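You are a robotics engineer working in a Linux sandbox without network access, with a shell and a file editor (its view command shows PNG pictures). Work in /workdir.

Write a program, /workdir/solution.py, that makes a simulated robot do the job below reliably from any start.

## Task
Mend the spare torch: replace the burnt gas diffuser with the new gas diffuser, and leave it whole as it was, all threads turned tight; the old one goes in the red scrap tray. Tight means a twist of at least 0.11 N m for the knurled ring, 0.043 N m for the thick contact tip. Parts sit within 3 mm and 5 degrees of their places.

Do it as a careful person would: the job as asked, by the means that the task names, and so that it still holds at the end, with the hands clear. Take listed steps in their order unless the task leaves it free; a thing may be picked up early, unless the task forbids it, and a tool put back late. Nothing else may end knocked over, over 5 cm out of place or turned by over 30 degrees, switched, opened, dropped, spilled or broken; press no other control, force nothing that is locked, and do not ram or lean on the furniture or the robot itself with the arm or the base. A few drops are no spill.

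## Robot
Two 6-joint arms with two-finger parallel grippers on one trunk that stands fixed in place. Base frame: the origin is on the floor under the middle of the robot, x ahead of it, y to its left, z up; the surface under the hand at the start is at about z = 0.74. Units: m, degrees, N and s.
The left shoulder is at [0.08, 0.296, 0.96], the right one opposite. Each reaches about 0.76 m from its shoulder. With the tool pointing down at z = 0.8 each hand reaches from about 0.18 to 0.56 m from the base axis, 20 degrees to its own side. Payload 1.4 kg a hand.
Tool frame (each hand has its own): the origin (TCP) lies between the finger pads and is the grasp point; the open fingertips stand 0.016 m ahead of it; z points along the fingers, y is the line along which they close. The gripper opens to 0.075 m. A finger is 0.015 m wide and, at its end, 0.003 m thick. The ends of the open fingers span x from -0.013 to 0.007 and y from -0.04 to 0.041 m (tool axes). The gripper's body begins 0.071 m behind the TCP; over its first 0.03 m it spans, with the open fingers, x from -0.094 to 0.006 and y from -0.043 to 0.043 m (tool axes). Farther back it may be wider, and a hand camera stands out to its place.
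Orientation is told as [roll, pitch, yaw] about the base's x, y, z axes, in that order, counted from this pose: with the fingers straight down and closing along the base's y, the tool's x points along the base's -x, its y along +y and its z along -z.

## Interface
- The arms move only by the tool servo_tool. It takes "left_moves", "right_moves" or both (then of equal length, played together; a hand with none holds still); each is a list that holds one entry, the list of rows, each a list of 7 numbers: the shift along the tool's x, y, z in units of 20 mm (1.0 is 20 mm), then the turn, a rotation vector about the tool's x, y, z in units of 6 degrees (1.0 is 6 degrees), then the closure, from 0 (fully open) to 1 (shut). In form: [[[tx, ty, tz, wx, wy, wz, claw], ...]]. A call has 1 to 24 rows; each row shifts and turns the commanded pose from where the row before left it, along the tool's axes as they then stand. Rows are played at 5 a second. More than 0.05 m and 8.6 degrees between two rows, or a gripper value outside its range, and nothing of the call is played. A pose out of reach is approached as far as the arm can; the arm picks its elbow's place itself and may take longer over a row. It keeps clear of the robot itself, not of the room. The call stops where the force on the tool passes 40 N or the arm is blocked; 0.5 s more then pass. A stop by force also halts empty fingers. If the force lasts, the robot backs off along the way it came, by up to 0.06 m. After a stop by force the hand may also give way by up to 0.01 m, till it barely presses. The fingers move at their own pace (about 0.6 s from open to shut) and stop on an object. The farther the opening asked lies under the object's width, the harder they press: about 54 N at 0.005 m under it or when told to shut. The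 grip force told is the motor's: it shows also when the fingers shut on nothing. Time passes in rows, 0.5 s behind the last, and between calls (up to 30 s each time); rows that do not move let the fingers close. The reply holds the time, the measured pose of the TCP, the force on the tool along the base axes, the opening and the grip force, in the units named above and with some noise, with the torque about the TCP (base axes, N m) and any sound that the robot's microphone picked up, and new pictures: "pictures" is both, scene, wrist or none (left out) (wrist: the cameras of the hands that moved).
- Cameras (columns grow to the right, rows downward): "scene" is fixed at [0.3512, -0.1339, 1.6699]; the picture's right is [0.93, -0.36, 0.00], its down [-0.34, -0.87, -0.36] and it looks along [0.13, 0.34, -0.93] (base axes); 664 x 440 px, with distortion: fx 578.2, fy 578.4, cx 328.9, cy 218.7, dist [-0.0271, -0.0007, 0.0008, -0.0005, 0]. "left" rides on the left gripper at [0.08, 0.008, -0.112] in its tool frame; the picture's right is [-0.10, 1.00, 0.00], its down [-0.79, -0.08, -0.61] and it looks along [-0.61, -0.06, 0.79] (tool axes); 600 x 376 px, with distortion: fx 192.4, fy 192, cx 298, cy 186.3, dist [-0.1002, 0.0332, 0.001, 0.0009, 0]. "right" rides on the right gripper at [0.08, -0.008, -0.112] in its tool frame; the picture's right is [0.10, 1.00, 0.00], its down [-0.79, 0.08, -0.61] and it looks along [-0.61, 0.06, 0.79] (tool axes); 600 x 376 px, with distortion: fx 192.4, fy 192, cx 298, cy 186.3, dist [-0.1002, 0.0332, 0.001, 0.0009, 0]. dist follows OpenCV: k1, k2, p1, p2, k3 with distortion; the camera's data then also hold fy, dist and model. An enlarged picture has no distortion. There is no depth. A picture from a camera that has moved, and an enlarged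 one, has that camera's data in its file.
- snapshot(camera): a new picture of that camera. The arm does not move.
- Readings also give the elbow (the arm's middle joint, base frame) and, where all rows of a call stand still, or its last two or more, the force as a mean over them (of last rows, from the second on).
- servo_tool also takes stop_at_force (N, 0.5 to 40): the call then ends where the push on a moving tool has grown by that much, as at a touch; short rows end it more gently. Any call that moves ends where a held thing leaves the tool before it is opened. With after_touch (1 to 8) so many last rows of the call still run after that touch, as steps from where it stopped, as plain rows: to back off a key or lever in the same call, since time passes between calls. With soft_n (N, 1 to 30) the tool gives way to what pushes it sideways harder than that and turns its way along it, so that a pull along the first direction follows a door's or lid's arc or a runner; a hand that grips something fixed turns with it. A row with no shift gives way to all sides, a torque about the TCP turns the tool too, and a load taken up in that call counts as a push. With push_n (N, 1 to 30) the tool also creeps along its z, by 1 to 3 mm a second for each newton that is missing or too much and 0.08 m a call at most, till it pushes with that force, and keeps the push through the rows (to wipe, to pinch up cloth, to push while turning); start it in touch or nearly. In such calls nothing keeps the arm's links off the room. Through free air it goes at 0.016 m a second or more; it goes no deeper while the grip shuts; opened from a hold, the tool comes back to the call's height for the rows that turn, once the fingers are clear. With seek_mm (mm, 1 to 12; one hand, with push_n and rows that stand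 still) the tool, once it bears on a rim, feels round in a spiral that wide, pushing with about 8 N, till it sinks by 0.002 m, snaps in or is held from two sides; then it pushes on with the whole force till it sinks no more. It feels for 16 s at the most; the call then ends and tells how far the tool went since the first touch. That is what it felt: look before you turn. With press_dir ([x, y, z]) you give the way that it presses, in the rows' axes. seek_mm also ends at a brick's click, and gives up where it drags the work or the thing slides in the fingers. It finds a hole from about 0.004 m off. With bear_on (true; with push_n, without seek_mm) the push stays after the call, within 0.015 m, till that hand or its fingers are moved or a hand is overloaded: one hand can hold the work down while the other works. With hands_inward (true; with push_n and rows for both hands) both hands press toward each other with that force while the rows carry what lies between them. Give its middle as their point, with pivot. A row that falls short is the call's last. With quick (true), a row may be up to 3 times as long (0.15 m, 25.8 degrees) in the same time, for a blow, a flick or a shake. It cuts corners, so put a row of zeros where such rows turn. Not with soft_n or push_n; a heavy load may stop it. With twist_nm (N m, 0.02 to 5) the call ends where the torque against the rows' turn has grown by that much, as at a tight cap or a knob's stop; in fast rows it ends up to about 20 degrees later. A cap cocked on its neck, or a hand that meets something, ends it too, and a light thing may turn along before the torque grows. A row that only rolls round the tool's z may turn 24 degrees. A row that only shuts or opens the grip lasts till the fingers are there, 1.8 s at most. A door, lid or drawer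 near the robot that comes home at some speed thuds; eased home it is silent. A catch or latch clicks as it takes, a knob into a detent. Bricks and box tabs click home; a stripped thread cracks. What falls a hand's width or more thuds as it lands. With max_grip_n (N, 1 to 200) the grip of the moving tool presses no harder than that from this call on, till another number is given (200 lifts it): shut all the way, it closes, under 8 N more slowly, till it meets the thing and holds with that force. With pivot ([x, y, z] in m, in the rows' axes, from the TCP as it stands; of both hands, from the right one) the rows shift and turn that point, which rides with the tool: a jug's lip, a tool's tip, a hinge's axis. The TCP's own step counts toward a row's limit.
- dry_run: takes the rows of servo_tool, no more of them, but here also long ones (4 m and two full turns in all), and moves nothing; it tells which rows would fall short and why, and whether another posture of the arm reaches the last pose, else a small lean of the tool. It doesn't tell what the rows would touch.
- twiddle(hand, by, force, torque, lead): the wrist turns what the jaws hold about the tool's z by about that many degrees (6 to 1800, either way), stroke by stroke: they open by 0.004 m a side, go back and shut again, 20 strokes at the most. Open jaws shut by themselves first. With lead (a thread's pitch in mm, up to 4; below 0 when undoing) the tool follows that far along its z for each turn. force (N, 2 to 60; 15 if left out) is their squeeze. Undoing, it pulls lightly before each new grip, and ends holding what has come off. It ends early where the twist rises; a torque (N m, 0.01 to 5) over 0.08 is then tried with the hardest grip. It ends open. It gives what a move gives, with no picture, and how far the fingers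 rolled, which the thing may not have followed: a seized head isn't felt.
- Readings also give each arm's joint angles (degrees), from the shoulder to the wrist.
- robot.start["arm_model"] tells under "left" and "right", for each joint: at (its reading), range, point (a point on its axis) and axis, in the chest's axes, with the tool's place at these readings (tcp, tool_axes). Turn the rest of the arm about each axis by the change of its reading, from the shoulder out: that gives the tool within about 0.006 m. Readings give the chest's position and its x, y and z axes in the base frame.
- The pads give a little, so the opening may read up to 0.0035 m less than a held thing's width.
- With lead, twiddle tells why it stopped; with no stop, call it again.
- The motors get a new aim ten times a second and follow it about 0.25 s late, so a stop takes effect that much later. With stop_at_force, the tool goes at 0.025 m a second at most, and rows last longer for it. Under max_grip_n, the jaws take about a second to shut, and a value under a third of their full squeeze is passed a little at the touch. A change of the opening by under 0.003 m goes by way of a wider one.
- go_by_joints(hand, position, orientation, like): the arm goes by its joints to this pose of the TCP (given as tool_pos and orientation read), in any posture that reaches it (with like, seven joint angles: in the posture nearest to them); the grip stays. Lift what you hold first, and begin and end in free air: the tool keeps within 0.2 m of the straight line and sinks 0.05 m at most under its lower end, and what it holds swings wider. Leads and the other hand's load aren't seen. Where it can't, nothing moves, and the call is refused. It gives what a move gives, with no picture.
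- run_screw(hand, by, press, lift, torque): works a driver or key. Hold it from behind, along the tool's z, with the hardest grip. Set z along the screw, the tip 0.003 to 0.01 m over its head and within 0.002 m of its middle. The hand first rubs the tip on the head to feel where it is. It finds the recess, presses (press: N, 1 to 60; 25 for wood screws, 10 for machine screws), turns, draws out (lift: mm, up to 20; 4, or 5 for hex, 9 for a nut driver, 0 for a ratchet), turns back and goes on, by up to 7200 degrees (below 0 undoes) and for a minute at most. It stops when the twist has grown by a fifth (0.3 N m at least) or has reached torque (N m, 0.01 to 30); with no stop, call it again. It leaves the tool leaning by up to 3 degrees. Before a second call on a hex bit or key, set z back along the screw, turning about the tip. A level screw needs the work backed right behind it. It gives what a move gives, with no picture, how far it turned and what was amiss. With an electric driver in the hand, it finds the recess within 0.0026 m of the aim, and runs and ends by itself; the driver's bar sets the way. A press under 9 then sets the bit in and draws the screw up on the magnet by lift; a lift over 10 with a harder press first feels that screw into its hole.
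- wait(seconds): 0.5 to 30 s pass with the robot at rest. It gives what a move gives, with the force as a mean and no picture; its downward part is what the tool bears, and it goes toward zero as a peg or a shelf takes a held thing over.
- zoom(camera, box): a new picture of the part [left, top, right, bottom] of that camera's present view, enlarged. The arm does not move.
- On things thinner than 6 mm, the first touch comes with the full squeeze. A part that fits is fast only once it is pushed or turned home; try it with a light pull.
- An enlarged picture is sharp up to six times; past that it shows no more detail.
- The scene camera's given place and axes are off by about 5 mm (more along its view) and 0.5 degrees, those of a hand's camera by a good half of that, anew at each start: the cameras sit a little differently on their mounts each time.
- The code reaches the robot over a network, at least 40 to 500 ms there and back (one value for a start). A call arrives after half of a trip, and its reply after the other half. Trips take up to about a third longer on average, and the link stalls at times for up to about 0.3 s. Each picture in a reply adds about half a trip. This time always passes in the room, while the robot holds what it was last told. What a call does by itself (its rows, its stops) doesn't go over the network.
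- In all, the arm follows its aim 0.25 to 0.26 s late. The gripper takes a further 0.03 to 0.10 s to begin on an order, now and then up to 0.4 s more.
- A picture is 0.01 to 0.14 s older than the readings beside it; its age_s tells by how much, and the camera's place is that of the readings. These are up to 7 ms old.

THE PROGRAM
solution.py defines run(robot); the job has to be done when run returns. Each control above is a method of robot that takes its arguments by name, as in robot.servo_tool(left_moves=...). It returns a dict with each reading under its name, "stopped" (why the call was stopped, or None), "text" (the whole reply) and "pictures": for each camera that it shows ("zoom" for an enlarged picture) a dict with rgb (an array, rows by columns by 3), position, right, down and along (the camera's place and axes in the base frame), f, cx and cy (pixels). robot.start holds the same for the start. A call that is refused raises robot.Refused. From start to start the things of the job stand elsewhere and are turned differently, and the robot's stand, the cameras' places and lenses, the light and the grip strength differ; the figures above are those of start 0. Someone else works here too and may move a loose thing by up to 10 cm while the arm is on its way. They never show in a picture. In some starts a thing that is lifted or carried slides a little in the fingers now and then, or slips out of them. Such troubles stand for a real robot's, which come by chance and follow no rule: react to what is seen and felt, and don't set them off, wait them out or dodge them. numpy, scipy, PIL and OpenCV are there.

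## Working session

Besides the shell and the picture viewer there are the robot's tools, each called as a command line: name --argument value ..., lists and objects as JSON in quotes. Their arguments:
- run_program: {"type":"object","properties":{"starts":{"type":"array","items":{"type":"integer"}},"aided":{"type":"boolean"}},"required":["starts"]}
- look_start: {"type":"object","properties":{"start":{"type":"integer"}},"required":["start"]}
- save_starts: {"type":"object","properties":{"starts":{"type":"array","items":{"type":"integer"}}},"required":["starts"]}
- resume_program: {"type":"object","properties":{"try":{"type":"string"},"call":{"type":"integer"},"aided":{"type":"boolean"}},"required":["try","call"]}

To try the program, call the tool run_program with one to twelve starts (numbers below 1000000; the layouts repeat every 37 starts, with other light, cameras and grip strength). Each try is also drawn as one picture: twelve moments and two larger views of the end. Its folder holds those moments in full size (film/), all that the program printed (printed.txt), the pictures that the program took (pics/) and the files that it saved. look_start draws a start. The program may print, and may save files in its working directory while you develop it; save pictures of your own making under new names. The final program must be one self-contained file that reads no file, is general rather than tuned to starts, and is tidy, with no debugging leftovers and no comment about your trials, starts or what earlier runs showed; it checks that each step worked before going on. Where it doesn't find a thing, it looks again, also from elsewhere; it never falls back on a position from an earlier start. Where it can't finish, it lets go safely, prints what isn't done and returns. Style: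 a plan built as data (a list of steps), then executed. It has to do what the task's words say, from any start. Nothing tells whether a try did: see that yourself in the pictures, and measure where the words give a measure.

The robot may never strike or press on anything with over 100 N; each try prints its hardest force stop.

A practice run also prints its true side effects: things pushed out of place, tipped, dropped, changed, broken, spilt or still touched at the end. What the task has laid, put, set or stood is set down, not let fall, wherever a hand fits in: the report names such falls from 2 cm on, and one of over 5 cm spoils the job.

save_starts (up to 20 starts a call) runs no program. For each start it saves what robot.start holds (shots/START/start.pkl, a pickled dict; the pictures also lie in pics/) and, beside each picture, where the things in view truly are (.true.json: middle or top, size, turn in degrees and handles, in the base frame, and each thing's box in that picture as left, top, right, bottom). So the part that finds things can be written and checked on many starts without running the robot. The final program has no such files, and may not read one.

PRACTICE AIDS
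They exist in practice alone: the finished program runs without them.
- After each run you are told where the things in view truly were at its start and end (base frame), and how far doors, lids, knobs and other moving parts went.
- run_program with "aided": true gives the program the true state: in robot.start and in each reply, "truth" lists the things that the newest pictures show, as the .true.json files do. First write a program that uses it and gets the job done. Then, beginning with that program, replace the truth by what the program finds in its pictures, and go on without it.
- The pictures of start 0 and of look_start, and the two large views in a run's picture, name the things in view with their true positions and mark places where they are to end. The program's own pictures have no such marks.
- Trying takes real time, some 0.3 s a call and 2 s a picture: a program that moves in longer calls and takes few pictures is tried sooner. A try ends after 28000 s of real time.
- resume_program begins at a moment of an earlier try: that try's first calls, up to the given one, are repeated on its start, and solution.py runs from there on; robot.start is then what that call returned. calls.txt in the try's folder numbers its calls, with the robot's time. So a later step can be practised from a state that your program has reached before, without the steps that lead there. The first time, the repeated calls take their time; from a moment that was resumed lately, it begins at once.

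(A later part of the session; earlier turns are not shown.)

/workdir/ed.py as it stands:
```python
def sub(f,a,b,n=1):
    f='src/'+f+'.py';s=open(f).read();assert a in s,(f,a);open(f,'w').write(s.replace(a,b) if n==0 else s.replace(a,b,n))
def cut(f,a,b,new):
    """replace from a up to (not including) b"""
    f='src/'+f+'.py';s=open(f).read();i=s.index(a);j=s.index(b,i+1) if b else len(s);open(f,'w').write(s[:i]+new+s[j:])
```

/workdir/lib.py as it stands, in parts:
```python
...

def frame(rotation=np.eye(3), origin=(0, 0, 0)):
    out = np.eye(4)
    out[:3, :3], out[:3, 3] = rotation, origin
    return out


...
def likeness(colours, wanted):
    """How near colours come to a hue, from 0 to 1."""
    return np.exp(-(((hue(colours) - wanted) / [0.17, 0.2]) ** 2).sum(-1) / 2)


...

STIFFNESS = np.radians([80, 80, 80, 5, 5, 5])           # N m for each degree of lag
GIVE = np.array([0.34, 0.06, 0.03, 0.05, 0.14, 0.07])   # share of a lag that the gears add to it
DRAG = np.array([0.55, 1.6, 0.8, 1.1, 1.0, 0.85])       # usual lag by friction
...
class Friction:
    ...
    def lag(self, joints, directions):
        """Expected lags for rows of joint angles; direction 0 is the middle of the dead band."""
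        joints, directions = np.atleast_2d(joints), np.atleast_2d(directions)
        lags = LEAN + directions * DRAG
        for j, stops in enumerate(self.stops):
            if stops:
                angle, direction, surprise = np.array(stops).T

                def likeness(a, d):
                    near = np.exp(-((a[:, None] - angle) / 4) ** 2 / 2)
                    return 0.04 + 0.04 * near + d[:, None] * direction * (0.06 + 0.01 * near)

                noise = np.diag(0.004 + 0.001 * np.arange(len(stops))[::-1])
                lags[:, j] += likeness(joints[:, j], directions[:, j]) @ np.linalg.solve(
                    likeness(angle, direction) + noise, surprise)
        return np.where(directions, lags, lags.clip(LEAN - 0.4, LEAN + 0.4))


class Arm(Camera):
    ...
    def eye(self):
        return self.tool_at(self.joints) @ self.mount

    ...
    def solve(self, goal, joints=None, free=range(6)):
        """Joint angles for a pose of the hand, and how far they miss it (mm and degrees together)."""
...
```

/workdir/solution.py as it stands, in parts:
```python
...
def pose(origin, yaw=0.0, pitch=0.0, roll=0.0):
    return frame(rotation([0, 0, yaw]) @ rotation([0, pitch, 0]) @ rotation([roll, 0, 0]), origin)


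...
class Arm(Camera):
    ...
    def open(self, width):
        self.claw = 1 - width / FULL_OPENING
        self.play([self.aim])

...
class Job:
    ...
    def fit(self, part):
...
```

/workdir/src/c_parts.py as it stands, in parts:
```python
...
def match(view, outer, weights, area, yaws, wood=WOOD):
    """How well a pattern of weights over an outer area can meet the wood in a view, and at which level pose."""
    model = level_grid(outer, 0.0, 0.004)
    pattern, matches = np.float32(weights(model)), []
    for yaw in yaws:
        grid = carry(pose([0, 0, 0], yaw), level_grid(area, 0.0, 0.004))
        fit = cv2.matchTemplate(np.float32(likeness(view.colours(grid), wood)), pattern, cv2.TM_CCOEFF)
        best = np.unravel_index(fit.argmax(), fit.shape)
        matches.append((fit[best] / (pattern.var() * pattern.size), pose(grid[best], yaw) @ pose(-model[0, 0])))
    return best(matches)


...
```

```bash
cd /workdir; cat src/e_hand.py
```

```text
# ---------------------------------------------------------------- handling parts

SPINNERS = (0, 3, 4, 5)
SWEEP = 100
GAPE = 0.018

# Points of the hand in the tool frame; on a finger, y counts from its pad.
FINGER_HULL = MM * np.array([(5, 3, 16), (-5, 3, 16), (6, 6, 0), (-19, 4, 0), (6, 12, -24), (-45, 8, -24),
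                             (6, 20, -50), (-70, 14, -50)])
BODY_HULL = MM * np.array([*itertools.product((-94, -60, -27, 6), (-43, -15, 15, 43), [-71]),
                           *itertools.product((55, 80, 105), (-30, 0, 30), [-88]),
                           *itertools.product((-94, 6), (-43, 0, 43), (-120, -170, -220))])


def distances(points, blocks):
    """How far the nearest of some blocks is from each point."""
    away = [np.full(points.shape[:-1], 1.0)]
    for block in blocks:
        x, y, z = np.moveaxis(carry(inverse(pose([block.x, block.y, block.top], block.yaw)), points), -1, 0)
        away.append(np.max([abs(x) - block.half_x, abs(y) - block.half_y, z], axis=0))
    return np.min(away, axis=0)


def leaning(lean, hold=0.0):
    """The grip of a hand that leans toward its camera's side, with the fingertips so high above a part's foot."""
    return inverse(pose(hold * UP, 0, -lean))


class Hand(Arm):
    """An arm that handles round parts.

    `grip` is the pose in the hand of the part held or aimed at, `turn` the hand's yaw from its heading,
    `turns_out` how far it has turned the threaded parts from their seats."""

    def __init__(self, robot, side):
        super().__init__(robot, side)
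        self.part, self.grip, self.turn = None, np.eye(4), 0.0
        self.turns_out = {RING: 0.0, TIP: 0.0}
        self.parked = False

    # -- choosing poses

    @property
    def foot(self):
        return (self.hand @ self.grip)[:3, 3]

    def on_stem(self, height):
        return np.r_[self.plate[:2], height]

    def on_torch(self, part):
        return self.on_stem(part.seat + PITCH * np.clip(self.turns_out.get(part, 0), 0, part.turns))

    def reaches(self, goal):
        joints, miss = self.solve(goal, self.chain.home)
        return 35 < joints[ELBOW] < 150 and joints[WRIST] < 80 and miss < 4

    def eased(self, goal, grip=np.eye(4)):
        """The hand's pose that has what it grips at a goal, leaning outward as far as the arm needs."""
        axis = pose([0, 0, 0], self.heading(goal[:3, 3]))[:3, 1]
        for lean in range(0, 46):
            at = nudged(goal, np.r_[0, 0, 0, -lean * axis]) @ inverse(grip)
            if self.reaches(at):
                return at
        raise Trouble("a place is out of the %s arm's reach" % self.name)

    def holding(self, place):
        """The hand's pose that has the part upright with its foot at a place."""
        return self.eased(pose(place, self.heading(place) + self.turn), self.grip)

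    def best_turn(self, part, grip, place, blocks, turns=range(-90, 91, 10)):
        """The turn that leaves the hand most room at a place, after how good it is."""
        hull = np.vstack([BODY_HULL, *((FINGER_HULL + [0, (part.width + GAPE) / 2, 0]) * [1, s, 1] for s in (-1, 1))])
        blocks = [b for b in blocks if b.top > place[2] + 0.003 and distances(place * [1, 1, 0], [b]) > 0]
        choices = []
        for turn in turns:
            goal = pose(place, self.heading(place) + turn) @ inverse(grip)
            room = distances(carry(goal @ inverse(HAND), hull), blocks).min()
            choices.append((min(room / MM, 12) - abs(turn) / 20, turn, shifted(goal, 0.01 * UP)))
        choices.sort(key=lambda choice: -choice[0])
        return next(((merit, turn) for merit, turn, goal in choices if self.reaches(goal)), (-np.inf, 0))

    def best_grip(self, part, places, blocks):
        """The grip that has reach and room at all places with the least lean, after how good it is."""
        choices = []
        for lean in (0, 2, 4, 6, 8, 11, 14, 18, 22)[4 * (part is NOZZLE):]:
            grip = leaning(lean, part.hold)
            choices.append((min(self.best_turn(part, grip, place, blocks)[0] for place in places) - lean / 6, grip))
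        return best(choices)

    def best_straddle(self, part, middle, blocks):
        """How best to grip across a lying part: merit, grip, turn and whether its top is on the camera's side."""
        place, choices = floor_under(middle[:3, 3]), []
        for lean, way in itertools.product((0, 12, 24, -15, -30, -45), (1, -1)):
            x, y = -way * middle[:2, 2]
            turn = (np.degrees(np.arctan2(y, x)) - self.heading(place) + 180) % 360 - 180
            merit = self.best_turn(part, leaning(lean), place, blocks, [turn] * int(abs(turn) < SWEEP))[0]
            choices.append((merit - abs(lean) / 10 + 3 * way, leaning(lean), turn, way > 0))
        return best(choices)

    # -- going about

    def fold(self, heading):
        shoulder = carry(self.chain.chest, self.chain.points[0])
        self.jump(pose([*shoulder[:2], 1.0], heading) @ pose([0.18, 0, 0]) @ np.diag([-1.0, 1, -1, 1]))

    def raised(self, at, height):
        """A pose of the hand, lifted until the fingertips or what they hold are above a height."""
        lowest = self.grip if self.part else np.eye(4)
        return self.eased(shifted(at @ lowest, UP * max(height - (at @ lowest)[2, 3], 0)), lowest)

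    def rise(self, height):
        goal = self.raised(self.hand, height)
        if goal[2, 3] > self.hand[2, 3] + 0.003:
            self.move(goal, stride=0.012)

    def park(self):
        """Folds the arm to its side, out of the fixed camera's way."""
        if not self.parked:
            if self.hand[2, 3] < 0.17:
                self.rise(0.17)
            self.fold({"left": 60, "right": -80}[self.name])
            self.parked = True

    def travel(self, goal, height):
        """Goes up, across and down to a pose, with fingers and part above a height on the way."""
        if self.parked:
            self.fold(0)
            self.parked = False
        self.rise(height)
        self.reset_aim()
        self.move(self.raised(goal, height), self.eased(goal))

    def calibrate(self):
        """Learns from pictures where the camera sits on the hand and how the arm's readings err."""
        side = np.sign(self.shoulder[1])
        for x, y in ((-0.06, 0.17 * side), (-0.01, 0.24 * side), (-0.01, 0.13 * side), (-0.06, -0.13 * side)):
            self.travel(pose([x, y, 0.14], 0, 5), 0.17)
            try:
                self.find_mount()
                break
            except Trouble as trouble:
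                print("Looking again, since %s." % trouble)
        else:
            raise Trouble("the %s camera's place on the hand is not known" % self.name)
        self.note("mount", gap(self.told_mount, self.mount) * [1e3, 1e3, 1e3, 1, 1, 1])  # dev
        view = self.locate()
        self.balance(view, wood_hue(view))
        place = np.array([-0.04, 0.04 * side, 0.16])
        for turn in (50, -50):
            self.travel(pose(place, self.heading(place) + turn, -8), 0.16)
            self.locate()
        self.note("errors", self.errors)  # dev
        self.calibrated = True

    def approach(self, place, within=(1.3, 1.3, 1.5), slant=(0, 0)):
        """Brings the part's foot to a place, within about so many mm, as confirmed by the camera."""
        for leeway in (1.0, 1.15, 1.4, 1.7, 2.0, 2.5):
            self.locate()
            if self.settle(self.holding(place), np.multiply(within, leeway), 1.5 * leeway, self.grip[:3, 3], slant, 0):
                self.tell("approached", leeway, place * 1e3)  # dev
                return
            self.settle(self.holding(place), np.multiply(within, 0.85 * leeway), 1.2 * leeway, self.grip[:3, 3], slant)
        raise Trouble("the %s hand does not come to rest in its place" % self.name)

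    def slide(self, place, stride=0.004):
        """Moves the part's foot to a place, in touch with whatever guides or stops it."""
        self.move(self.holding(place), stride=stride, free=False)
        self.tell("slid", place * 1e3)  # dev

    def heave(self, by):
        """Lifts or lowers the hand by the shoulder alone, along a known arc; returns how far it went."""
        before = self.hand[2, 3]
        end = self.joints + np.eye(6)[SHOULDER] * by / self.levers(self.joints)[2, SHOULDER]
        self.follow(np.linspace(self.joints, end, 7)[1:], free=False, hold=3)
        self.tell("heaved", by * 1e3, (self.hand[2, 3] - before) * 1e3)  # dev
        return self.hand[2, 3] - before

    # -- gripping

    def pinch(self, part):
        self.rest()
        self.shut(part.force)
        self.part = part
        self.feel()

    def grasp(self, part, place):
        """Shuts the fingers on a part that stands at a place."""
        self.pinch(part)
        self.locate()
        self.grip = inverse(self.hand) @ pose(place, angles(self.hand)[0])
        self.tell("grasped")  # dev

    @property
    def holds(self):
        return self.part is not None and self.claw == 1 and -3.5 * MM < self.opening - self.part.width < 1.5 * MM

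    def feel(self):
        if not self.holds:
            raise Trouble("the %s is not in the fingers" % self.part.name)

    def inspect(self):
        """Looks how the part sits in the fingers: as it did, unless a slide fits the picture much better."""
        self.feel()
        part, before = self.part, self.grip
        travel = max(before[2, 3] + part.height, 0)
        view = self.closeup(carry(self.hand @ before, UP * (part.height - travel) / 2), (part.height + travel) / 2 + 0.008)
        view.pose = inverse(HAND) @ self.mount
        guess = pose(before[:3, 3] * [1, 0, 1], 0, angles(before)[1])
        aside, tilts = span(0.0051, 0.0005), span(9, 3)
        firm_share, firm = fit_solid(view, part.profile, guess, [0.003, 0.0005, 0.0001, 1, 4, 0.01],
                                     twists(aside, pitch=tilts))
        slides = twists(aside, z=np.arange(0.003, -travel, -0.001), pitch=tilts)
        slides[:, :3] = slides[:, :3] @ guess[:3, :3].T
        slid_share, slid = fit_solid(view, part.profile, guess, [0.01, 0.0005, 0.02, 1, 4, 0.01], slides)
        self.note("inspect", part.name, show(self.grip), show(firm), firm_share, show(slid), slid_share)  # dev
        self.grip = slid if slid_share > firm_share + 0.06 else firm
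        if before[2, 3] - self.grip[2, 3] > max(0.004, part.height / 8):
            raise Trouble("the %s has slid in the fingers" % part.name)

    def release(self):
        self.rest()
        self.open(self.part.width + GAPE)
        self.part = None

    # -- fitting

    def wiggle(self):
        """Rocks the soft wrist, so that a part that bears on a chamfer slides off it."""
        turns = np.radians(np.arange(0, 900, 45))
        sway = np.outer(3.0 * np.sin(turns), np.eye(6)[3]) + np.outer(2.0 * np.cos(turns), np.eye(6)[4])
        self.play([*(self.aim + sway), *[self.aim] * 2])
        self.tell("wiggled")  # dev

    def enter(self, mouth, play):
        """Leads the part's foot down past a mouth that leaves it some play."""
        lever = self.levers(self.solve(self.holding(mouth))[0])[:3, SHOULDER]
        way = lever / lever[2]
        if self.foot[2] > mouth[2] + 0.01:
            self.slide(mouth + 0.006 * UP, stride=0.006)
        for _ in range(6):
            self.approach(mouth + 0.004 * way, (play / MM, play / MM, 2.0), way[:2])
            self.heave(mouth[2] - 0.007 - self.foot[2])
            if self.foot[2] > mouth[2] - 0.0025:
                self.wiggle()
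            self.locate()
            if self.foot[2] < mouth[2] - 0.0025:
                return
            self.slide(mouth + 0.006 * UP)
            self.inspect()
        raise Trouble("the %s does not go into its place" % self.part.name)

    def set_down(self, place):
        """Lowers the part toward a place and on, until something bears it and it stays behind its aim.

        Above the place, only more than a sticking shoulder's lag counts."""
        if self.foot[2] > place[2] + 0.005:
            self.slide(place + 0.002 * UP)
        degree = abs(self.levers(self.joints)[2, SHOULDER])
        for depth in self.foot[2] - 0.75 * degree * np.arange(1, 14):
            before = self.foot[2]
            self.slide(np.r_[place[:2], depth])
            lag = 0.5 if self.foot[2] < place[2] + 0.0025 else 2.0
            if self.foot[2] > max(depth + lag * degree, before - 0.002):
                return
        raise Trouble("the hand meets nothing on its way down")

    # -- threads

    def spin(self, turn, swing=16.0, hold=2, extra=0.0):
        """Spins the hand about the stem to a turn, while shoulder and elbow stand still."""
        path = [self.joints]
        middle = self.on_stem(self.hand[2, 3])
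        offset = frame(origin=self.grip[:3, 3] * [1, 1, 0])
        for between in np.linspace(self.turn, turn, int(abs(turn - self.turn) / swing) + 2)[1:]:
            path.append(self.solve(pose(middle, self.heading(middle) + between) @ inverse(offset), path[-1], SPINNERS)[0])
        self.follow(path[1:], free=self.part is None, hold=hold, extra=extra)
        self.turn = turn
        self.tell("spun", turn, self.aim[ROLL] - self.joints[ROLL])  # dev

    def screw(self, turn, swing, hold=2, extra=0.0):
        """Spins a threaded part with the hand, and counts its turns."""
        self.turns_out[self.part] += (turn - self.turn) / 360
        self.spin(turn, swing, hold, extra)

    def regrip(self, turn):
        """Lets a threaded part go, spins back to a turn and grips the part again."""
        part = self.part
        self.release()
        self.grip = pose(-part.hold * UP)
        self.spin(turn)
        self.approach(self.on_torch(part), (2.0, 2.0, 1.5))
        self.shut(part.force)
        self.part = part
        self.feel()

    def comes_off(self):
        """Pulls lightly at the part, and tells whether it came up."""
        risen = 0.0
        for pull in (0.008, 0.011, 0.014):
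            risen += self.heave(pull)
            if risen > 0.003 or np.linalg.norm(self.reply[self.name + "_contact_force"]) > 4:
                break
        self.feel()
        return risen > 0.003

    def unscrew(self):
        part = self.part
        for _ in range(14):
            self.screw(SWEEP, swing=16)
            if self.turns_out[part] > part.turns - 0.5 and self.comes_off():
                return
            self.regrip(-SWEEP)
        raise Trouble("the %s does not come off its thread" % part.name)

    def start_thread(self):
        """Turns the part into its thread under a light push from the shoulder."""
        part = self.part
        for _ in range(3):
            self.turns_out[part] = part.turns
            self.screw(-SWEEP, swing=10, extra=np.eye(6)[SHOULDER] * (DRAG[SHOULDER] + 0.6))
            if not self.comes_off():
                return
            self.spin(SWEEP)
            self.enter(self.on_stem(STEM_TOP), part.ledges[-1, 1])
            self.set_down(self.on_stem(part.seat + PITCH * part.turns))
        raise Trouble("the %s does not take its thread" % part.name)

    def tighten(self):
        """Screws the part in, in short steps, until the wrist feels its twist on top of the running torque.

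        Returns whether that came at the thread's end, as it should."""
        part, torques = self.part, [0.055] * 12
        while self.turns_out[part] > -2:
            if self.turn <= -SWEEP:
                self.regrip(SWEEP)
            early = self.turns_out[part] > 0.5
            rising = np.mean(torques[-2:]) - np.median(torques) > 0.03 or max(torques[-8:]) - np.median(torques) > 0.09
            self.screw(max(self.turn - (4 if rising else 25 if early else 10), -SWEEP - 4), swing=9, hold=0)
            torques.append(self.reply[self.name + "_ft_torque"][2])
            if np.mean(torques[-2:]) - np.median(torques) >= max(part.twist, 0.16 * early):
                self.note("tight", self.turns_out[part], np.median(torques), torques[-8:])  # dev
                return self.turns_out[part] < 0.8
        return False

    def press_home(self):
        """Presses the part down, harder each time. Returns whether it was heard to snap in."""
        for depth in np.arange(0.004, 0.06, 0.007):
            self.slide(self.on_stem(self.part.seat - depth), stride=0.006)
            if "snap" in self.reply["text"]:
                return True
        if self.comes_off():
            raise Trouble("the %s does not snap in" % self.part.name)
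        return False
```

```bash
cd /workdir; cat src/f_job.py; cat src/dev.py; cat e15.py; cat build.py
```

```text
# ---------------------------------------------------------------- the job

HOLE = np.array([-0.0173, 0.1356, 0.012])
FIXTURES = [Block(0.068, 0, 0.12, 0.31, 0), Block(0.01, 0, 0.055, 0.07, PLATE_TOP), Block(0, 0, 0.015, 0.015, STEM_TOP),
            Block(0.085, 0, 0.07, 0.03, 0.055), Block(*HOLE[:2], 0.018, 0.018, HOLE[2]),
            Block(-0.015, 0.204, 0.005, 0.005, 0.02), Block(-0.016, -0.123, 0.005, 0.005, 0.02),
            Block(0.37, 0, 0.1, 0.25, 0.3)]
RESTS = {NOZZLE: (-0.11, 0.26), RING: (-0.10, 0.14)}
LOOKOUTS = [(0.02, 0.12), (0.02, 0.28), (-0.14, 0.28), (-0.14, 0.08)]
ATTEMPTS = 6


class Job:
    """The state of the work: each part is on the torch, loose on the bench or in a hand."""

    def __init__(self, robot):
        self.robot = robot
        self.hands = [Hand(robot, "left"), Hand(robot, "right")]
        self.overview = self.tray = self.fallen = None
        self.mounted, self.loose, self.scrapped = {NOZZLE, TIP, RING, BURNT}, {}, False

    @property
    def main(self):
        """The hand that works at the torch."""
        return self.hands[0]

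    @property
    def blocks(self):
        parts = [Block(*place[:2], part.radius, part.radius, place[2] + part.height) for part, place in self.loose.items()]
        return FIXTURES + parts + [self.tray]

    @property
    def cruise(self):
        """A height above everything on the bench."""
        return 0.018 + max([STEM_TOP] + [part.seat + part.height for part in self.mounted])

    def place_of(self, part):
        return self.main.on_torch(part) if part in self.mounted else self.loose[part]

    def free_place(self, near):
        """A place on the table with room around it."""
        grid = level_grid((-0.2, -0.09, -0.3, 0.3), TABLE, 0.01)
        grid = grid[distances(grid, self.blocks[2:]) > 0.06]
        return grid[np.linalg.norm(grid[:, :2] - near[:2], axis=1).argmin()]

    def before(self, hands):
        """A free place in easy reach of some hands."""
        return self.free_place(np.mean([hand.shoulder for hand in hands], 0) + [0.3, 0, 0])

    def rest_of(self, part):
        if part in RESTS:
            return self.free_place(np.multiply(RESTS[part], [1, np.sign(self.main.shoulder[1])]))
        return HOLE if part is TIP else self.before(self.hands)

    # -- looking

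    def views(self):
        """Pictures of the bench: by the fixed camera, then by the hands' cameras from several places."""
        self.stand_clear()
        if self.overview is None:
            self.overview = Overview(self.robot)
            for hand in self.hands:
                hand.base = inverse(self.overview.bench)
            self.hands.sort(key=lambda hand: np.linalg.norm(hand.shoulder))
        view = self.overview.whole_view()
        plate = self.overview.find_plate(view)
        for hand in self.hands:
            hand.expect(plate)
        yield self.overview, view
        for hand, (x, y) in itertools.product(self.hands, LOOKOUTS):
            hand.grip, hand.turn = np.eye(4), 0.0
            yield hand, self.go(hand, np.array([x, y * np.sign(hand.shoulder[1]), 0.17]))

    def finds(self, part, camera, view):
        """Looks closely where a part was last and wherever a view suggests it, and notes its place."""
        last = [self.loose[part]] if part in self.loose else []
        seat = self.main.on_torch(part)
        if last and np.hypot(*(last[0] - seat)[:2]) < 0.03 and camera.spot(part, seat, 0.002, 0.002, 0.6) is not None:
            del self.loose[part]
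            self.mounted.add(part)
            return True
        earlier = self.overview.first_view if last and camera is self.overview else None
        standing, lying = (likely_places(view, part, heights, earlier)
                           for heights in ((0.2 * part.height, 0.8 * part.height), (part.radius, part.radius)))
        for place in last + standing[:1] + lying[:3] + standing[1:]:
            middle = camera.make_out(part, place)
            if middle is not None:
                self.loose[part] = middle[:3, 3] - UP * part.height / 2
                if middle[2, 2] < 0.9:
                    self.loose[part], self.fallen = floor_under(middle[:3, 3]), middle
                return True
        return False

    # -- taking and putting

    def go(self, hand, place):
        """Takes the foot of what a hand holds or aims at to a place, with the other hand out of the way."""
        for other in self.hands:
            if other is not hand:
                other.park()
        if not hand.calibrated:
            hand.calibrate()
        hand.travel(hand.holding(place), self.cruise)
        return hand.locate()

    def take(self, hand, part, grip, turn):
        """Grips a part where it stands."""
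        hand.grip, hand.turn = grip, turn
        place = self.place_of(part)
        clear = UP * (max(place[2] + part.height, STEM_TOP * (part in self.mounted)) + 0.012 - part.hold)
        self.go(hand, place * [1, 1, 0] + clear)
        hand.open(part.width + GAPE)
        seen = hand.spot(part, self.place_of(part), 0.003 if part in self.mounted else 0.008)
        if seen is None:
            raise Trouble("the %s is not where it was" % part.name)
        place = self.place_of(part) if part in self.mounted else seen
        hand.settle(hand.holding(place * [1, 1, 0] + clear), (2.5, 2.5, 4), 2)
        hand.move(hand.holding(place + 0.002 * UP), stride=0.008)
        hand.approach(place)
        hand.grasp(part, place)

    def lift(self, hand):
        """Draws what the hand grips straight up, until it is free."""
        part = hand.part
        self.mounted.discard(part)
        place = self.loose.pop(part, None)
        hand.slide(hand.on_stem(self.cruise) if place is None else place + 0.018 * UP)
        hand.locate()
        hand.inspect()

    def fetch(self, part, goal, hands):
        """Has one of some hands hold a part free, with a grip that will serve at a goal."""
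        for hand in hands:
            if hand.part is part:
                return hand
        for hand in [self.main] if part in self.mounted else hands:
            places = [self.place_of(part), goal] + [hand.on_stem(STEM_TOP)] * (part in self.mounted)
            merit, grip = hand.best_grip(part, places, self.blocks)
            hand.note("fetch", hand.name, part.name, merit, angles(grip))  # dev
            if merit > -2:
                self.take(hand, part, grip, hand.best_turn(part, grip, places[0], self.blocks)[1])
                self.lift(hand)
                return hand
        between = self.before(self.hands)
        if np.linalg.norm(goal - between) < 0.05 or np.linalg.norm(self.place_of(part) - between) < 0.05:
            raise Trouble("no hand can get at the %s" % part.name)
        self.put(part, between)
        return self.fetch(part, goal, hands)

    def carry(self, part, goal, hands):
        """Brings a part over a goal. Returns the hand, and what it sees from there."""
        hand = self.fetch(part, goal, hands)
        hand.turn = hand.best_turn(part, hand.grip, goal, self.blocks)[1]
        view = self.go(hand, goal + 0.016 * UP)
        hand.inspect()
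        return hand, view

    def leave(self, hand):
        """Lets the part go and lifts the hand off it."""
        hand.feel()
        part, place = hand.part, hand.foot
        hand.release()
        if part not in self.mounted:
            self.loose[part] = place
        hand.move(hand.holding(place + UP * (part.height - part.hold + 0.008)), stride=0.008)
        hand.locate()

    def put(self, part, place):
        hand, _ = self.carry(part, place, self.hands)
        if place is HOLE:
            hand.enter(HOLE, 0.001)
            place = HOLE - 0.008 * UP
        hand.set_down(place)
        self.leave(hand)
        seen = hand.spot(part, np.r_[self.loose[part][:2], place[2]], 0.008)
        if seen is None:
            raise Trouble("the %s does not stand where it was put" % part.name)
        self.loose[part] = seen

    def put_in_tray(self, part):
        for _ in range(3):
            aimed = np.array([self.tray.x, self.tray.y, self.tray.top])
            hand, view = self.carry(part, aimed, self.hands)
            tray = find_tray(view)
            hand.note("tray", tray and np.array(tray) * [1e3, 1e3, 1e3, 1e3, 1e3, 1])  # dev
            if tray is None:
                break
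            self.tray = tray
            if np.hypot(*(aimed[:2] - tray[:2])) < 0.018:
                hand.set_down(floor_under(aimed) + 0.003 * UP)
                self.leave(hand)
                return
        raise Trouble("the tray is not where it was")

    # -- after trouble

    def let_go(self):
        """Empties the hands after some trouble: what they carry is set down."""
        for hand in self.hands:
            part = hand.part
            if part is None:
                continue
            hand.reset_aim()
            if hand.holds and part not in self.mounted:
                try:
                    self.set_aside(part)
                except Trouble:
                    if hand.holds:
                        hand.set_down(floor_under(hand.foot))
            if hand.part:
                if part not in self.mounted:
                    self.loose[part] = floor_under(hand.foot)
                hand.release()

    def pick_up(self, part):
        """Grips the fallen part across its middle. Returns the hand, and whether the top is on its camera's side."""
        middle = self.fallen
        hand = max(self.hands, key=lambda hand: hand.best_straddle(part, middle, self.blocks)[0] + 4 * hand.calibrated)
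        for sure in (False, True):
            merit, hand.grip, hand.turn, handy = hand.best_straddle(part, middle, self.blocks)
            hand.note("straddle", hand.name, merit, angles(hand.grip), hand.turn, handy)  # dev
            if merit < -15 or middle[2, 2] > 0.9:
                break
            above = middle[:3, 3] + UP * (part.radius + 0.02)
            self.go(hand, above)
            hand.open(part.width + GAPE)
            if sure:
                hand.settle(hand.holding(above), (2.5, 2.5, 4), 2)
                hand.set_down(floor_under(above) + 0.002 * UP)
                hand.pinch(part)
                del self.loose[part]
                return hand, handy
            middle = hand.make_out(part, floor_under(above))
            if middle is None:
                break
        raise Trouble("the fallen %s is not to be had" % part.name)

    def stand_up(self, part):
        """Lays the fallen part on a free place, grips it again with the hand leaning far toward its top,
        and tips it onto its foot. One that lies the wrong way round for this is only turned about."""
        hand, handy = self.pick_up(part)
        place = self.before([hand])
        hand.turn = hand.best_turn(part, leaning(30), place, self.blocks)[1] if handy else SWEEP - 5
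        self.go(hand, place + 0.016 * UP)
        hand.set_down(place + 0.002 * UP)
        if handy:
            place = floor_under(hand.foot)
            hand.release()
            self.loose[part], hand.grip = place, leaning(30)
            hand.move(shifted(hand.hand, 0.007 * UP), hand.holding(place + 0.008 * UP), swing=4)
            hand.set_down(place + 0.003 * UP)
            hand.pinch(part)
            del self.loose[part]
            lying = pose(place, angles(hand.hand)[0]) @ pose([part.height / 2, 0, part.radius], 0, -90)
            hand.grip = inverse(hand.hand) @ lying @ pose([0, 0, 0], 0, 18 * (part.height < 3 * part.radius))
            hand.tell("regripped", show(hand.grip))  # dev
            if part is TIP:
                return self.put(part, HOLE)
            hand.turn = hand.best_turn(part, hand.grip, place, self.blocks)[1]
            self.go(hand, place + 0.016 * UP)
            hand.set_down(place + 0.002 * UP)
        return self.leave(hand)

    def recover(self, part):
        """Looks around, and stands the part up again if it has fallen over."""
        for _ in range(4):
            self.survey(part)
            if self.fallen is None:
                return
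            self.stand_up(part)
        raise Trouble("the %s does not stand" % part.name)

    # -- the steps

    def survey(self, part):
        tray, found, self.scrapped, self.fallen = None, part in self.mounted, False, None
        for camera, view in self.views():
            seen = find_tray(view)
            if seen and BURNT in self.loose and holds_scrap(view, seen):
                self.scrapped = True
            tray = tray or seen
            found = found or (part is BURNT and self.scrapped) or self.finds(part, camera, view)
            if tray and found:
                self.main.note("tray", np.array(tray) * [1e3, 1e3, 1e3, 1e3, 1e3, 1], self.scrapped)  # dev
                self.tray = tray
                return
        raise Trouble("the %s is nowhere to be seen" % ("red tray" if found else part.name))

    def set_aside(self, part):
        if part not in self.loose:
            self.put(part, self.rest_of(part))

    def unscrew(self, part):
        if part in self.mounted:
            if self.main.part is not part:
                self.take(self.main, part, pose(-part.hold * UP), -SWEEP)
            self.main.unscrew()
            self.lift(self.main)

    def scrap(self, part):
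        if not self.scrapped:
            self.put_in_tray(part)
        self.survey(part)
        if not self.scrapped:
            raise Trouble("the %s is not in the tray" % part.name)

    def fit(self, part):
        hand = self.fetch(part, self.main.on_stem(STEM_TOP), [self.main])
        hand.turn = 0
        self.go(hand, hand.on_stem(self.cruise))
        if not hand.sees_plate:
            raise Trouble("the torch is not where it was")
        hand.inspect()
        for height, play in part.ledges:
            hand.enter(hand.on_stem(height), play)
        snapped = part is NOZZLE and hand.press_home()
        if part is not NOZZLE:
            hand.set_down(hand.on_stem(part.seat + PITCH * part.turns))
        if part.turns:
            hand.start_thread()
        hand.feel()
        self.mounted.add(part)
        if not part.turns:
            self.leave(hand)
            seen = hand.spot(part, self.place_of(part), 0.0008, 0.004)
            if seen is None or not (snapped or abs(seen[2] - part.seat) < 0.0028):
                raise Trouble("the %s does not sit on its seat" % part.name)

    def tighten(self, part):
        if part not in self.mounted:
            self.fit(part)
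        if self.main.part is not part:
            self.take(self.main, part, pose(-part.hold * UP), SWEEP)
        if not self.main.tighten():
            self.unscrew(part)
            raise Trouble("the %s does not run true on its thread" % part.name)
        self.leave(self.main)

    def stand_clear(self, _=None):
        for hand in self.hands:
            hand.park()

    def does(self, step):
        """Does a step; after any trouble it empties the hands, looks around and begins the step anew."""
        for attempt in range(ATTEMPTS + 1):
            try:
                if attempt:
                    self.let_go()
                    self.stand_clear()
                    if attempt == ATTEMPTS:
                        break
                    self.recover(step.part)
                step.action(self, step.part)
                return True
            except (Trouble, self.robot.Refused, ValueError, cv2.error) as trouble:
                note("TROUBLE", traceback.format_exc()[-400:])  # dev
                print("Could not %s yet: %s." % (step.words, trouble))
        return False


Step = namedtuple("Step", "words action part")

PLAN = [
    Step("find the torch, the tray and the new diffuser", Job.survey, NEW),
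    Step("pull the nozzle off", Job.set_aside, NOZZLE),
    Step("unscrew the contact tip", Job.unscrew, TIP),
    Step("stand the contact tip in its holder", Job.set_aside, TIP),
    Step("unscrew the knurled ring", Job.unscrew, RING),
    Step("set the knurled ring aside", Job.set_aside, RING),
    Step("put the burnt diffuser in the scrap tray", Job.scrap, BURNT),
    Step("slide the new diffuser on", Job.fit, NEW),
    Step("start the knurled ring on its thread", Job.fit, RING),
    Step("tighten the knurled ring", Job.tighten, RING),
    Step("start the contact tip in its thread", Job.fit, TIP),
    Step("tighten the contact tip", Job.tighten, TIP),
    Step("press the nozzle on", Job.fit, NOZZLE),
    Step("see that the burnt diffuser is still in the tray", Job.scrap, BURNT),
    Step("take the hands clear", Job.stand_clear, NOZZLE),
]


def run(robot):
    job = Job(robot)
    job, first = restore(BLOB) if "BLOB" in globals() else (job, 0)  # dev
    for number, step in enumerate(PLAN):
        if number < first: continue  # dev
        checkpoint("s%d" % number, (job, number))  # dev
        note("STEP", number, step.words)  # dev
        if "HOOK" in globals(): HOOK(job, number)  # dev
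        if not job.does(step):
            print("Not done: %s." % "; ".join(step.words for step in PLAN[number:]))
            return
    print("The torch is mended.")

# ---- dev harness
import pickle, traceback, time
np.set_printoptions(precision=2, suppress=True, linewidth=220)
DBG = open('dbg.txt', 'w')
class Log:
    def __init__(s, robot):
        s.r = robot; s.start = robot.start; s.Refused = robot.Refused; s.log = [('start', {}, s.strip(robot.start))]; s.t = 0; s.npic = 0
    def strip(s, r):
        d = dict(r); d['pictures'] = {c: {k: v for k, v in p.items() if k != 'rgb'} for c, p in r.get('pictures', {}).items()}; return d
    def __getattr__(s, n):
        f = getattr(s.r, n)
        def g(**k):
            r = f(**k); s.log.append((n, k, s.strip(r))); s.t = r.get('time_s', s.t); s.npic += len(r.get('pictures', {}))
            odd = [l for l in r['text'].split('\n') if not l.startswith(('left_', 'right_', 'chest', 'time_s', 'left joints allow', 'right joints allow', 'taken', 'stops so far')) and 'times; it has' not in l]
            if odd or r['stopped']: note('!!', n, r['stopped'], odd)
            return r
        return g
LOG = None; VIEWS = []
def fmt(a):
    if isinstance(a, (float, np.floating)): return '%.3g' % a if abs(a) < 100 else '%.0f' % a
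    return ' '.join(str(a).split()).replace('[ ', '[')
def note(*a): print('#%d p%d %.0fs' % (len(LOG.log) - 1, LOG.npic, LOG.t), *map(fmt, a), file=DBG, flush=True)
Camera.note = staticmethod(note)
_pic = Camera.picture
def _picture(self, box):
    v = _pic(self, box); VIEWS.append((LOG.npic, v, dict(side=self.name, mount=self.mount, joints=self.joints, aim=self.aim, opening=self.opening, plate=self.plate.copy(), guess=v.pose.copy(), grip=self.grip) if self.name != 'scene' else {}))
    if len(VIEWS) > 6 and VIEWS[-7][2]: VIEWS[-7][1].rgb = None
    return v
Camera.picture = _picture
def wr(arm):
    r=arm.reply;s=arm.name;return np.array(r.get(s+'_mean force',r[s+'_contact_force'])).round(1),r[s+'_ft_torque'][2],r[s+'_gripper_width']*1e3,r[s+'_finger_force']
Arm.tell = lambda self, *a: note(*a, show(self.hand), 'foot', self.foot * 1e3, *wr(self))
def show(at): return np.r_[at[:3, 3] * 1e3, angles(at)].round(1)
class _P(pickle.Pickler):
    def persistent_id(s, o):
        if isinstance(o, Log): return 'robot'
        if isinstance(o, np.ndarray) and o.size > 1e5: return 'cls:None' if o is not s.keep else 'jpg:' + cv2.imencode('.jpg', np.uint8(o), [1, 92])[1].tobytes().hex()
        if isinstance(o, Part): return 'cls:' + [k for k, v in globals().items() if v is o][0]
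        if isinstance(o, type) and globals().get(o.__name__) is o: return 'cls:' + o.__name__
        if callable(o) and getattr(o, '__globals__', None) is globals() and not hasattr(o, '__self__'): return 'cls:' + o.__qualname__
class _U(pickle.Unpickler):
    def persistent_load(s, i): return LOG if i == 'robot' else np.float32(cv2.imdecode(np.frombuffer(bytes.fromhex(i[4:]), np.uint8), 1)) if i[:3] == 'jpg' else eval(i[4:])
def checkpoint(name, state):
    with open('ck_%s.pkl' % name, 'wb') as f: p = _P(f); p.keep = state[0].overview and state[0].overview.first_view.rgb; p.dump(state)
    note('CHECKPOINT', name, 'call', getattr(LOG.r, '_n', None))
def restore(blob):
    import io, base64, zlib
    return _U(io.BytesIO(zlib.decompress(base64.b64decode(blob)))).load()
def harness(main):
    def run(robot):
        global LOG
        LOG = Log(robot)
        try: main(LOG)
        except Exception as e: print(traceback.format_exc(), file=DBG); print('EXC', repr(e))
        finally:
            pickle.dump(LOG.log, open('log.pkl', 'wb')); pickle.dump([(n, v.pose, d) for n, v, d in VIEWS], open('views.pkl', 'wb')); note('cpu', time.process_time()); DBG.flush()
    return run

def topple(job, part, rng):
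    """dev: lay a part on its side somewhere, as a drop would"""
    hand = job.fetch(part, job.loose[part], job.hands)
    side = np.sign(hand.shoulder[1])
    for _ in range(50):
        place = floor_under(np.array([rng.uniform(-.14, .03), side * rng.uniform(.1, .27), 0]))
        if distances(place, job.blocks[2:]) > .05: break
    hand.turn = rng.uniform(-80, 80)
    job.go(hand, place + UP * .022)
    hand.move(hand.hand @ pose([0, 0, 0], 0, rng.choice([-22, 30])))
    hand.release()
    job.loose[part] = place
    job.stand_clear()

def main(robot):
    job = Job(robot)
    rng = np.random.default_rng(int(abs(robot.start['left_tool_pos'][0]) * 1e4))
    for number, step in enumerate(PLAN[:4]):
        note("STEP", number, step.words)
        if not job.does(step): return
        if number in (1, 3):
            try:
                topple(job, step.part, rng)
                checkpoint("t%d" % number, (job, number))
                job.recover(step.part)
                print(step.part.name, 'stands')
            except Trouble as t:
                note("TROUBLE", traceback.format_exc()[-400:]); print(step.part.name, t)
                job.let_go(); job.stand_clear()
"""build.py final | dev [experiment.py] [checkpoint.pkl]"""
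import sys,glob,re,base64,zlib
src=''.join(open(f).read() for f in sorted(glob.glob('src/[a-z]_*.py')))
if sys.argv[1]=='final':
    src=''.join(l for l in src.splitlines(True) if not l.rstrip().endswith('# dev')).rstrip()+'\n'
    open('solution.py','w').write(src)
else:
    open('lib.py','w').write(src+'\nnp.set_printoptions(precision=2,suppress=True,linewidth=220)\ndef note(*a): pass\nCamera.note=staticmethod(note)\n')
    if sys.argv[1]=='lib': sys.exit()
    src+=open('src/dev.py').read()
    if len(sys.argv)>3: src+='\nBLOB=%r\n'%base64.b64encode(zlib.compress(open(sys.argv[3],'rb').read())).decode()
    src+=open(sys.argv[2]).read() if len(sys.argv)>2 and sys.argv[2]!='-' else '\nmain=run\n'
    open('solution.py','w').write(src+'\nrun=harness(main)\n')
```

```bash
cd /workdir; python3 - <<'E'
from ed import *
sub('src/c_parts.py','''        best = np.unravel_index(fit.argmax(), fit.shape)
        matches.append((fit[best] / (pattern.var() * pattern.size), pose(grid[best], yaw) @ pose(-model[0, 0])))''','''        peak = np.unravel_index(fit.argmax(), fit.shape)
        matches.append((fit[peak] / (pattern.var() * pattern.size), pose(grid[peak], yaw) @ pose(-model[0, 0])))''')
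E
cat > chk.py <<'E'
"""poor man's pyflakes: undefined globals, shadowed globals, unused things"""
import ast,sys,builtins,symtable,re
src=open(sys.argv[1] if len(sys.argv)>1 else 'solution.py').read()
top=symtable.symtable(src,'s','exec')
G={s.get_name() for s in top.get_symbols() if s.is_assigned() or s.is_imported() or s.is_namespace()}
def walk(t,path):
    for s in t.get_symbols():
        n=s.get_name()
        if s.is_global() and s.is_referenced() and n not in G and not hasattr(builtins,n): print('undefined',path,n)
        if t.get_type()=='function' and s.is_local() and n in G: print('shadows',path,n)
        if t.get_type()=='function' and s.is_local() and not s.is_referenced() and n not in('_','self') and not n.startswith('.') and not any(n in [x.get_name() for x in c.get_symbols()] for c in t.get_children()): print('unused local',path,n)
    for c in t.get_children(): walk(c,path+'.'+c.get_name())
walk(top,'')
for n in sorted(G|set(re.findall(r'def (\w+)',src))|set(re.findall(r'self\.(\w+)',src))):
    if len(re.findall(r'\b%s\b'%n,src))<2 and n!='run': print('unused',n)
for i,l in enumerate(src.split('\n')):
    if len(l)>120: print('long',i+1,len(l))
E
python3 build.py final; python3 chk.py; python3 build.py dev e15.py
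```

```text
shadows .frame rotation
unused local .slopes step
unused local .slopes here
unused local .outline z
unused local .outline to_wood
unused local .fit_fingers opening
unused local .fit_fingers model
unused local .solid_edges a
shadows .match best
unused local .Overview.__init__ values
unused local .Overview.__init__ counts
unused local .Overview.find_plate counts
shadows .Friction.lag likeness
unused local .Arm.follow times
unused local .Arm.locate ways
unused STIFFNESS
long 486 121
long 570 127
long 582 125
long 780 126
long 924 122
long 1140 123
long 1207 122
long 1314 123Traceback (most recent call last):
  File "<stdin>", line 2, in <module>
  File "/workdir/ed.py", line 2, in sub
    f='src/'+f+'.py';s=open(f).read();assert a in s,(f,a);open(f,'w').write(s.replace(a,b) if n==0 else s.replace(a,b,n))
                       ~~~~^^^
FileNotFoundError: [Errno 2] No such file or directory: 'src/src/c_parts.py.py'
```

```bash
cd /workdir; python3 - <<'E'
from ed import *
sub('c_parts','''        best = np.unravel_index(fit.argmax(), fit.shape)
        matches.append((fit[best] / (pattern.var() * pattern.size), pose(grid[best], yaw) @ pose(-model[0, 0])))''','''        peak = np.unravel_index(fit.argmax(), fit.shape)
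        matches.append((fit[peak] / (pattern.var() * pattern.size), pose(grid[peak], yaw) @ pose(-model[0, 0])))''')
sub('d_arm','''STIFFNESS = np.radians([80, 80, 80, 5, 5, 5])           # N m for each degree of lag
''','')
sub('a_base','''def frame(rotation=np.eye(3), origin=(0, 0, 0)):
    out = np.eye(4)
    out[:3, :3], out[:3, 3] = rotation, origin''','''def frame(axes=np.eye(3), origin=(0, 0, 0)):
    out = np.eye(4)
    out[:3, :3], out[:3, 3] = axes, origin''')
sub('d_arm','def likeness(a, d):','def kinship(a, d):')
sub('d_arm','''lags[:, j] += likeness(joints[:, j], directions[:, j]) @ np.linalg.solve(
                    likeness(angle, direction) + noise, surprise)''','''lags[:, j] += kinship(joints[:, j], directions[:, j]) @ np.linalg.solve(
                    kinship(angle, direction) + noise, surprise)''')
E
python3 build.py final; python3 chk.py | grep -v "^long\|unused local"; python3 build.py dev e15.py; python3 chk.py | grep  "undefined"
```

```text
undefined .run BLOB
undefined .run HOOK
```

run_program --starts '[37,38,39,41]' --aided true

```text
start 37: the program ran to its end; ended at 954 s after 359 calls; force stops 4, the hardest at 40 N; side effects: none; picture: runs/022_start37/film.png
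truly, at the start (base frame, m): new gas diffuser middle [0.417, 0.049, 0.761], turned 120.0 degrees; thick contact tip middle [0.452, 0.2, 0.852], turned -90.0 degrees; copper nozzle middle [0.452, 0.2, 0.831], turned -90.0 degrees; scrap top [0.52, 0.057, 0.754], turned 3.0 degrees; spare torch neck middle [0.505, 0.2, 0.795], turned -90.0 degrees; torch parts board middle [0.52, 0.2, 0.751], turned -90.0 degrees; red scrap tray middle [0.52, 0.057, 0.762], turned 3.0 degrees
truly, at the end (base frame, m): new gas diffuser middle [0.417, 0.049, 0.761], turned 120.0 degrees; thick contact tip middle [0.452, 0.2, 0.852], turned -90.0 degrees; copper nozzle middle [0.45, 0.2, 0.834], turned -87.0 degrees; scrap top [0.52, 0.057, 0.754], turned 3.0 degrees
Could not pull the nozzle off yet: a move ended early (stopped in row 24 (left hand): the held thing left the tool; the commanded pose is now the measured one).
Could not pull the nozzle off yet: a place is out of the right arm's reach.
Could not pull the nozzle off yet: a place is out of the right arm's reach.
Could not pull the nozzle off yet: a place is out of the right arm's reach.
Could not pull the nozzle off yet: a place is out of the right arm's reach.
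Could not pull the nozzle off yet: a place is out of the right arm's reach.

start 38: the program ran to its end; ended at 979 s after 491 calls; force stops 0; side effects: none; picture: runs/022_start38/film.png
truly, at the start (base frame, m): new gas diffuser middle [0.379, 0.052, 0.751], turned 153.0 degrees; thick contact tip middle [0.452, 0.1, 0.852], turned -90.0 degrees; copper nozzle middle [0.452, 0.1, 0.831], turned -90.0 degrees; scrap top [0.46, -0.135, 0.754], turned -90.0 degrees; spare torch neck middle [0.505, 0.1, 0.795], turned -90.0 degrees; red scrap tray middle [0.46, -0.135, 0.762], turned -90.0 degrees; torch parts board middle [0.52, 0.1, 0.751], turned -90.0 degrees
truly, at the end (base frame, m): new gas diffuser middle [0.379, 0.052, 0.751], turned 153.0 degrees; knurled ring middle [0.452, 0.1, 0.831], turned -90.0 degrees; thick contact tip middle [0.434, 0.235, 0.773], turned -105.0 degrees; copper nozzle middle [0.347, 0.308, 0.783], turned -12.0 degrees; burnt gas diffuser middle [0.452, 0.1, 0.814], turned -90.0 degrees; scrap top [0.46, -0.135, 0.754], turned -90.0 degrees
nozzle stands
contact tip the contact tip does not go into its place

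start 39: the program ran to its end; ended at 697 s after 332 calls; force stops 0; side effects: tn tip on the floor; picture: runs/022_start39/film.png
truly, at the start (base frame, m): new gas diffuser middle [0.566, -0.071, 0.761], turned -139.0 degrees; copper nozzle middle [0.502, 0.05, 0.831], turned -90.0 degrees; scrap top [0.51, -0.185, 0.754], turned -90.0 degrees; red scrap tray middle [0.51, -0.185, 0.762], turned -90.0 degrees; spare torch neck middle [0.555, 0.05, 0.795], turned -90.0 degrees; torch parts board middle [0.57, 0.05, 0.751], turned -90.0 degrees
truly, at the end (base frame, m): new gas diffuser middle [0.566, -0.071, 0.761], turned -139.0 degrees; knurled ring middle [0.502, 0.05, 0.831], turned -90.0 degrees; copper nozzle middle [0.364, 0.29, 0.783], turned -117.0 degrees; burnt gas diffuser middle [0.502, 0.05, 0.814], turned -90.0 degrees; scrap top [0.51, -0.185, 0.754], turned -90.0 degrees
nozzle stands
contact tip the contact tip does not stand where it was put

start 41: the program ran to its end; ended at 530 s after 264 calls; force stops 0; side effects: none; picture: runs/022_start41/film.png
truly, at the start (base frame, m): new gas diffuser middle [0.49, -0.057, 0.761], turned -125.0 degrees; thick contact tip middle [0.502, 0.15, 0.852], turned -90.0 degrees; copper nozzle middle [0.502, 0.15, 0.831], turned -90.0 degrees; scrap top [0.391, 0.005, 0.749], turned 23.0 degrees; red scrap tray middle [0.39, 0.005, 0.758], turned 23.0 degrees; spare torch neck middle [0.555, 0.15, 0.795], turned -90.0 degrees; torch parts board middle [0.57, 0.15, 0.751], turned -90.0 degrees
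truly, at the end (base frame, m): new gas diffuser middle [0.49, -0.057, 0.761], turned -125.0 degrees; knurled ring middle [0.502, 0.15, 0.831], turned -90.0 degrees; thick contact tip middle [0.486, 0.285, 0.773], turned -14.0 degrees; copper nozzle middle [0.253, 0.67, 0.755], turned -60.0 degrees; burnt gas diffuser middle [0.502, 0.15, 0.814], turned -90.0 degrees; scrap top [0.39, 0.005, 0.749], turned 23.0 degrees
nozzle a place is out of the right arm's reach
contact tip a place is out of the left arm's reach
```

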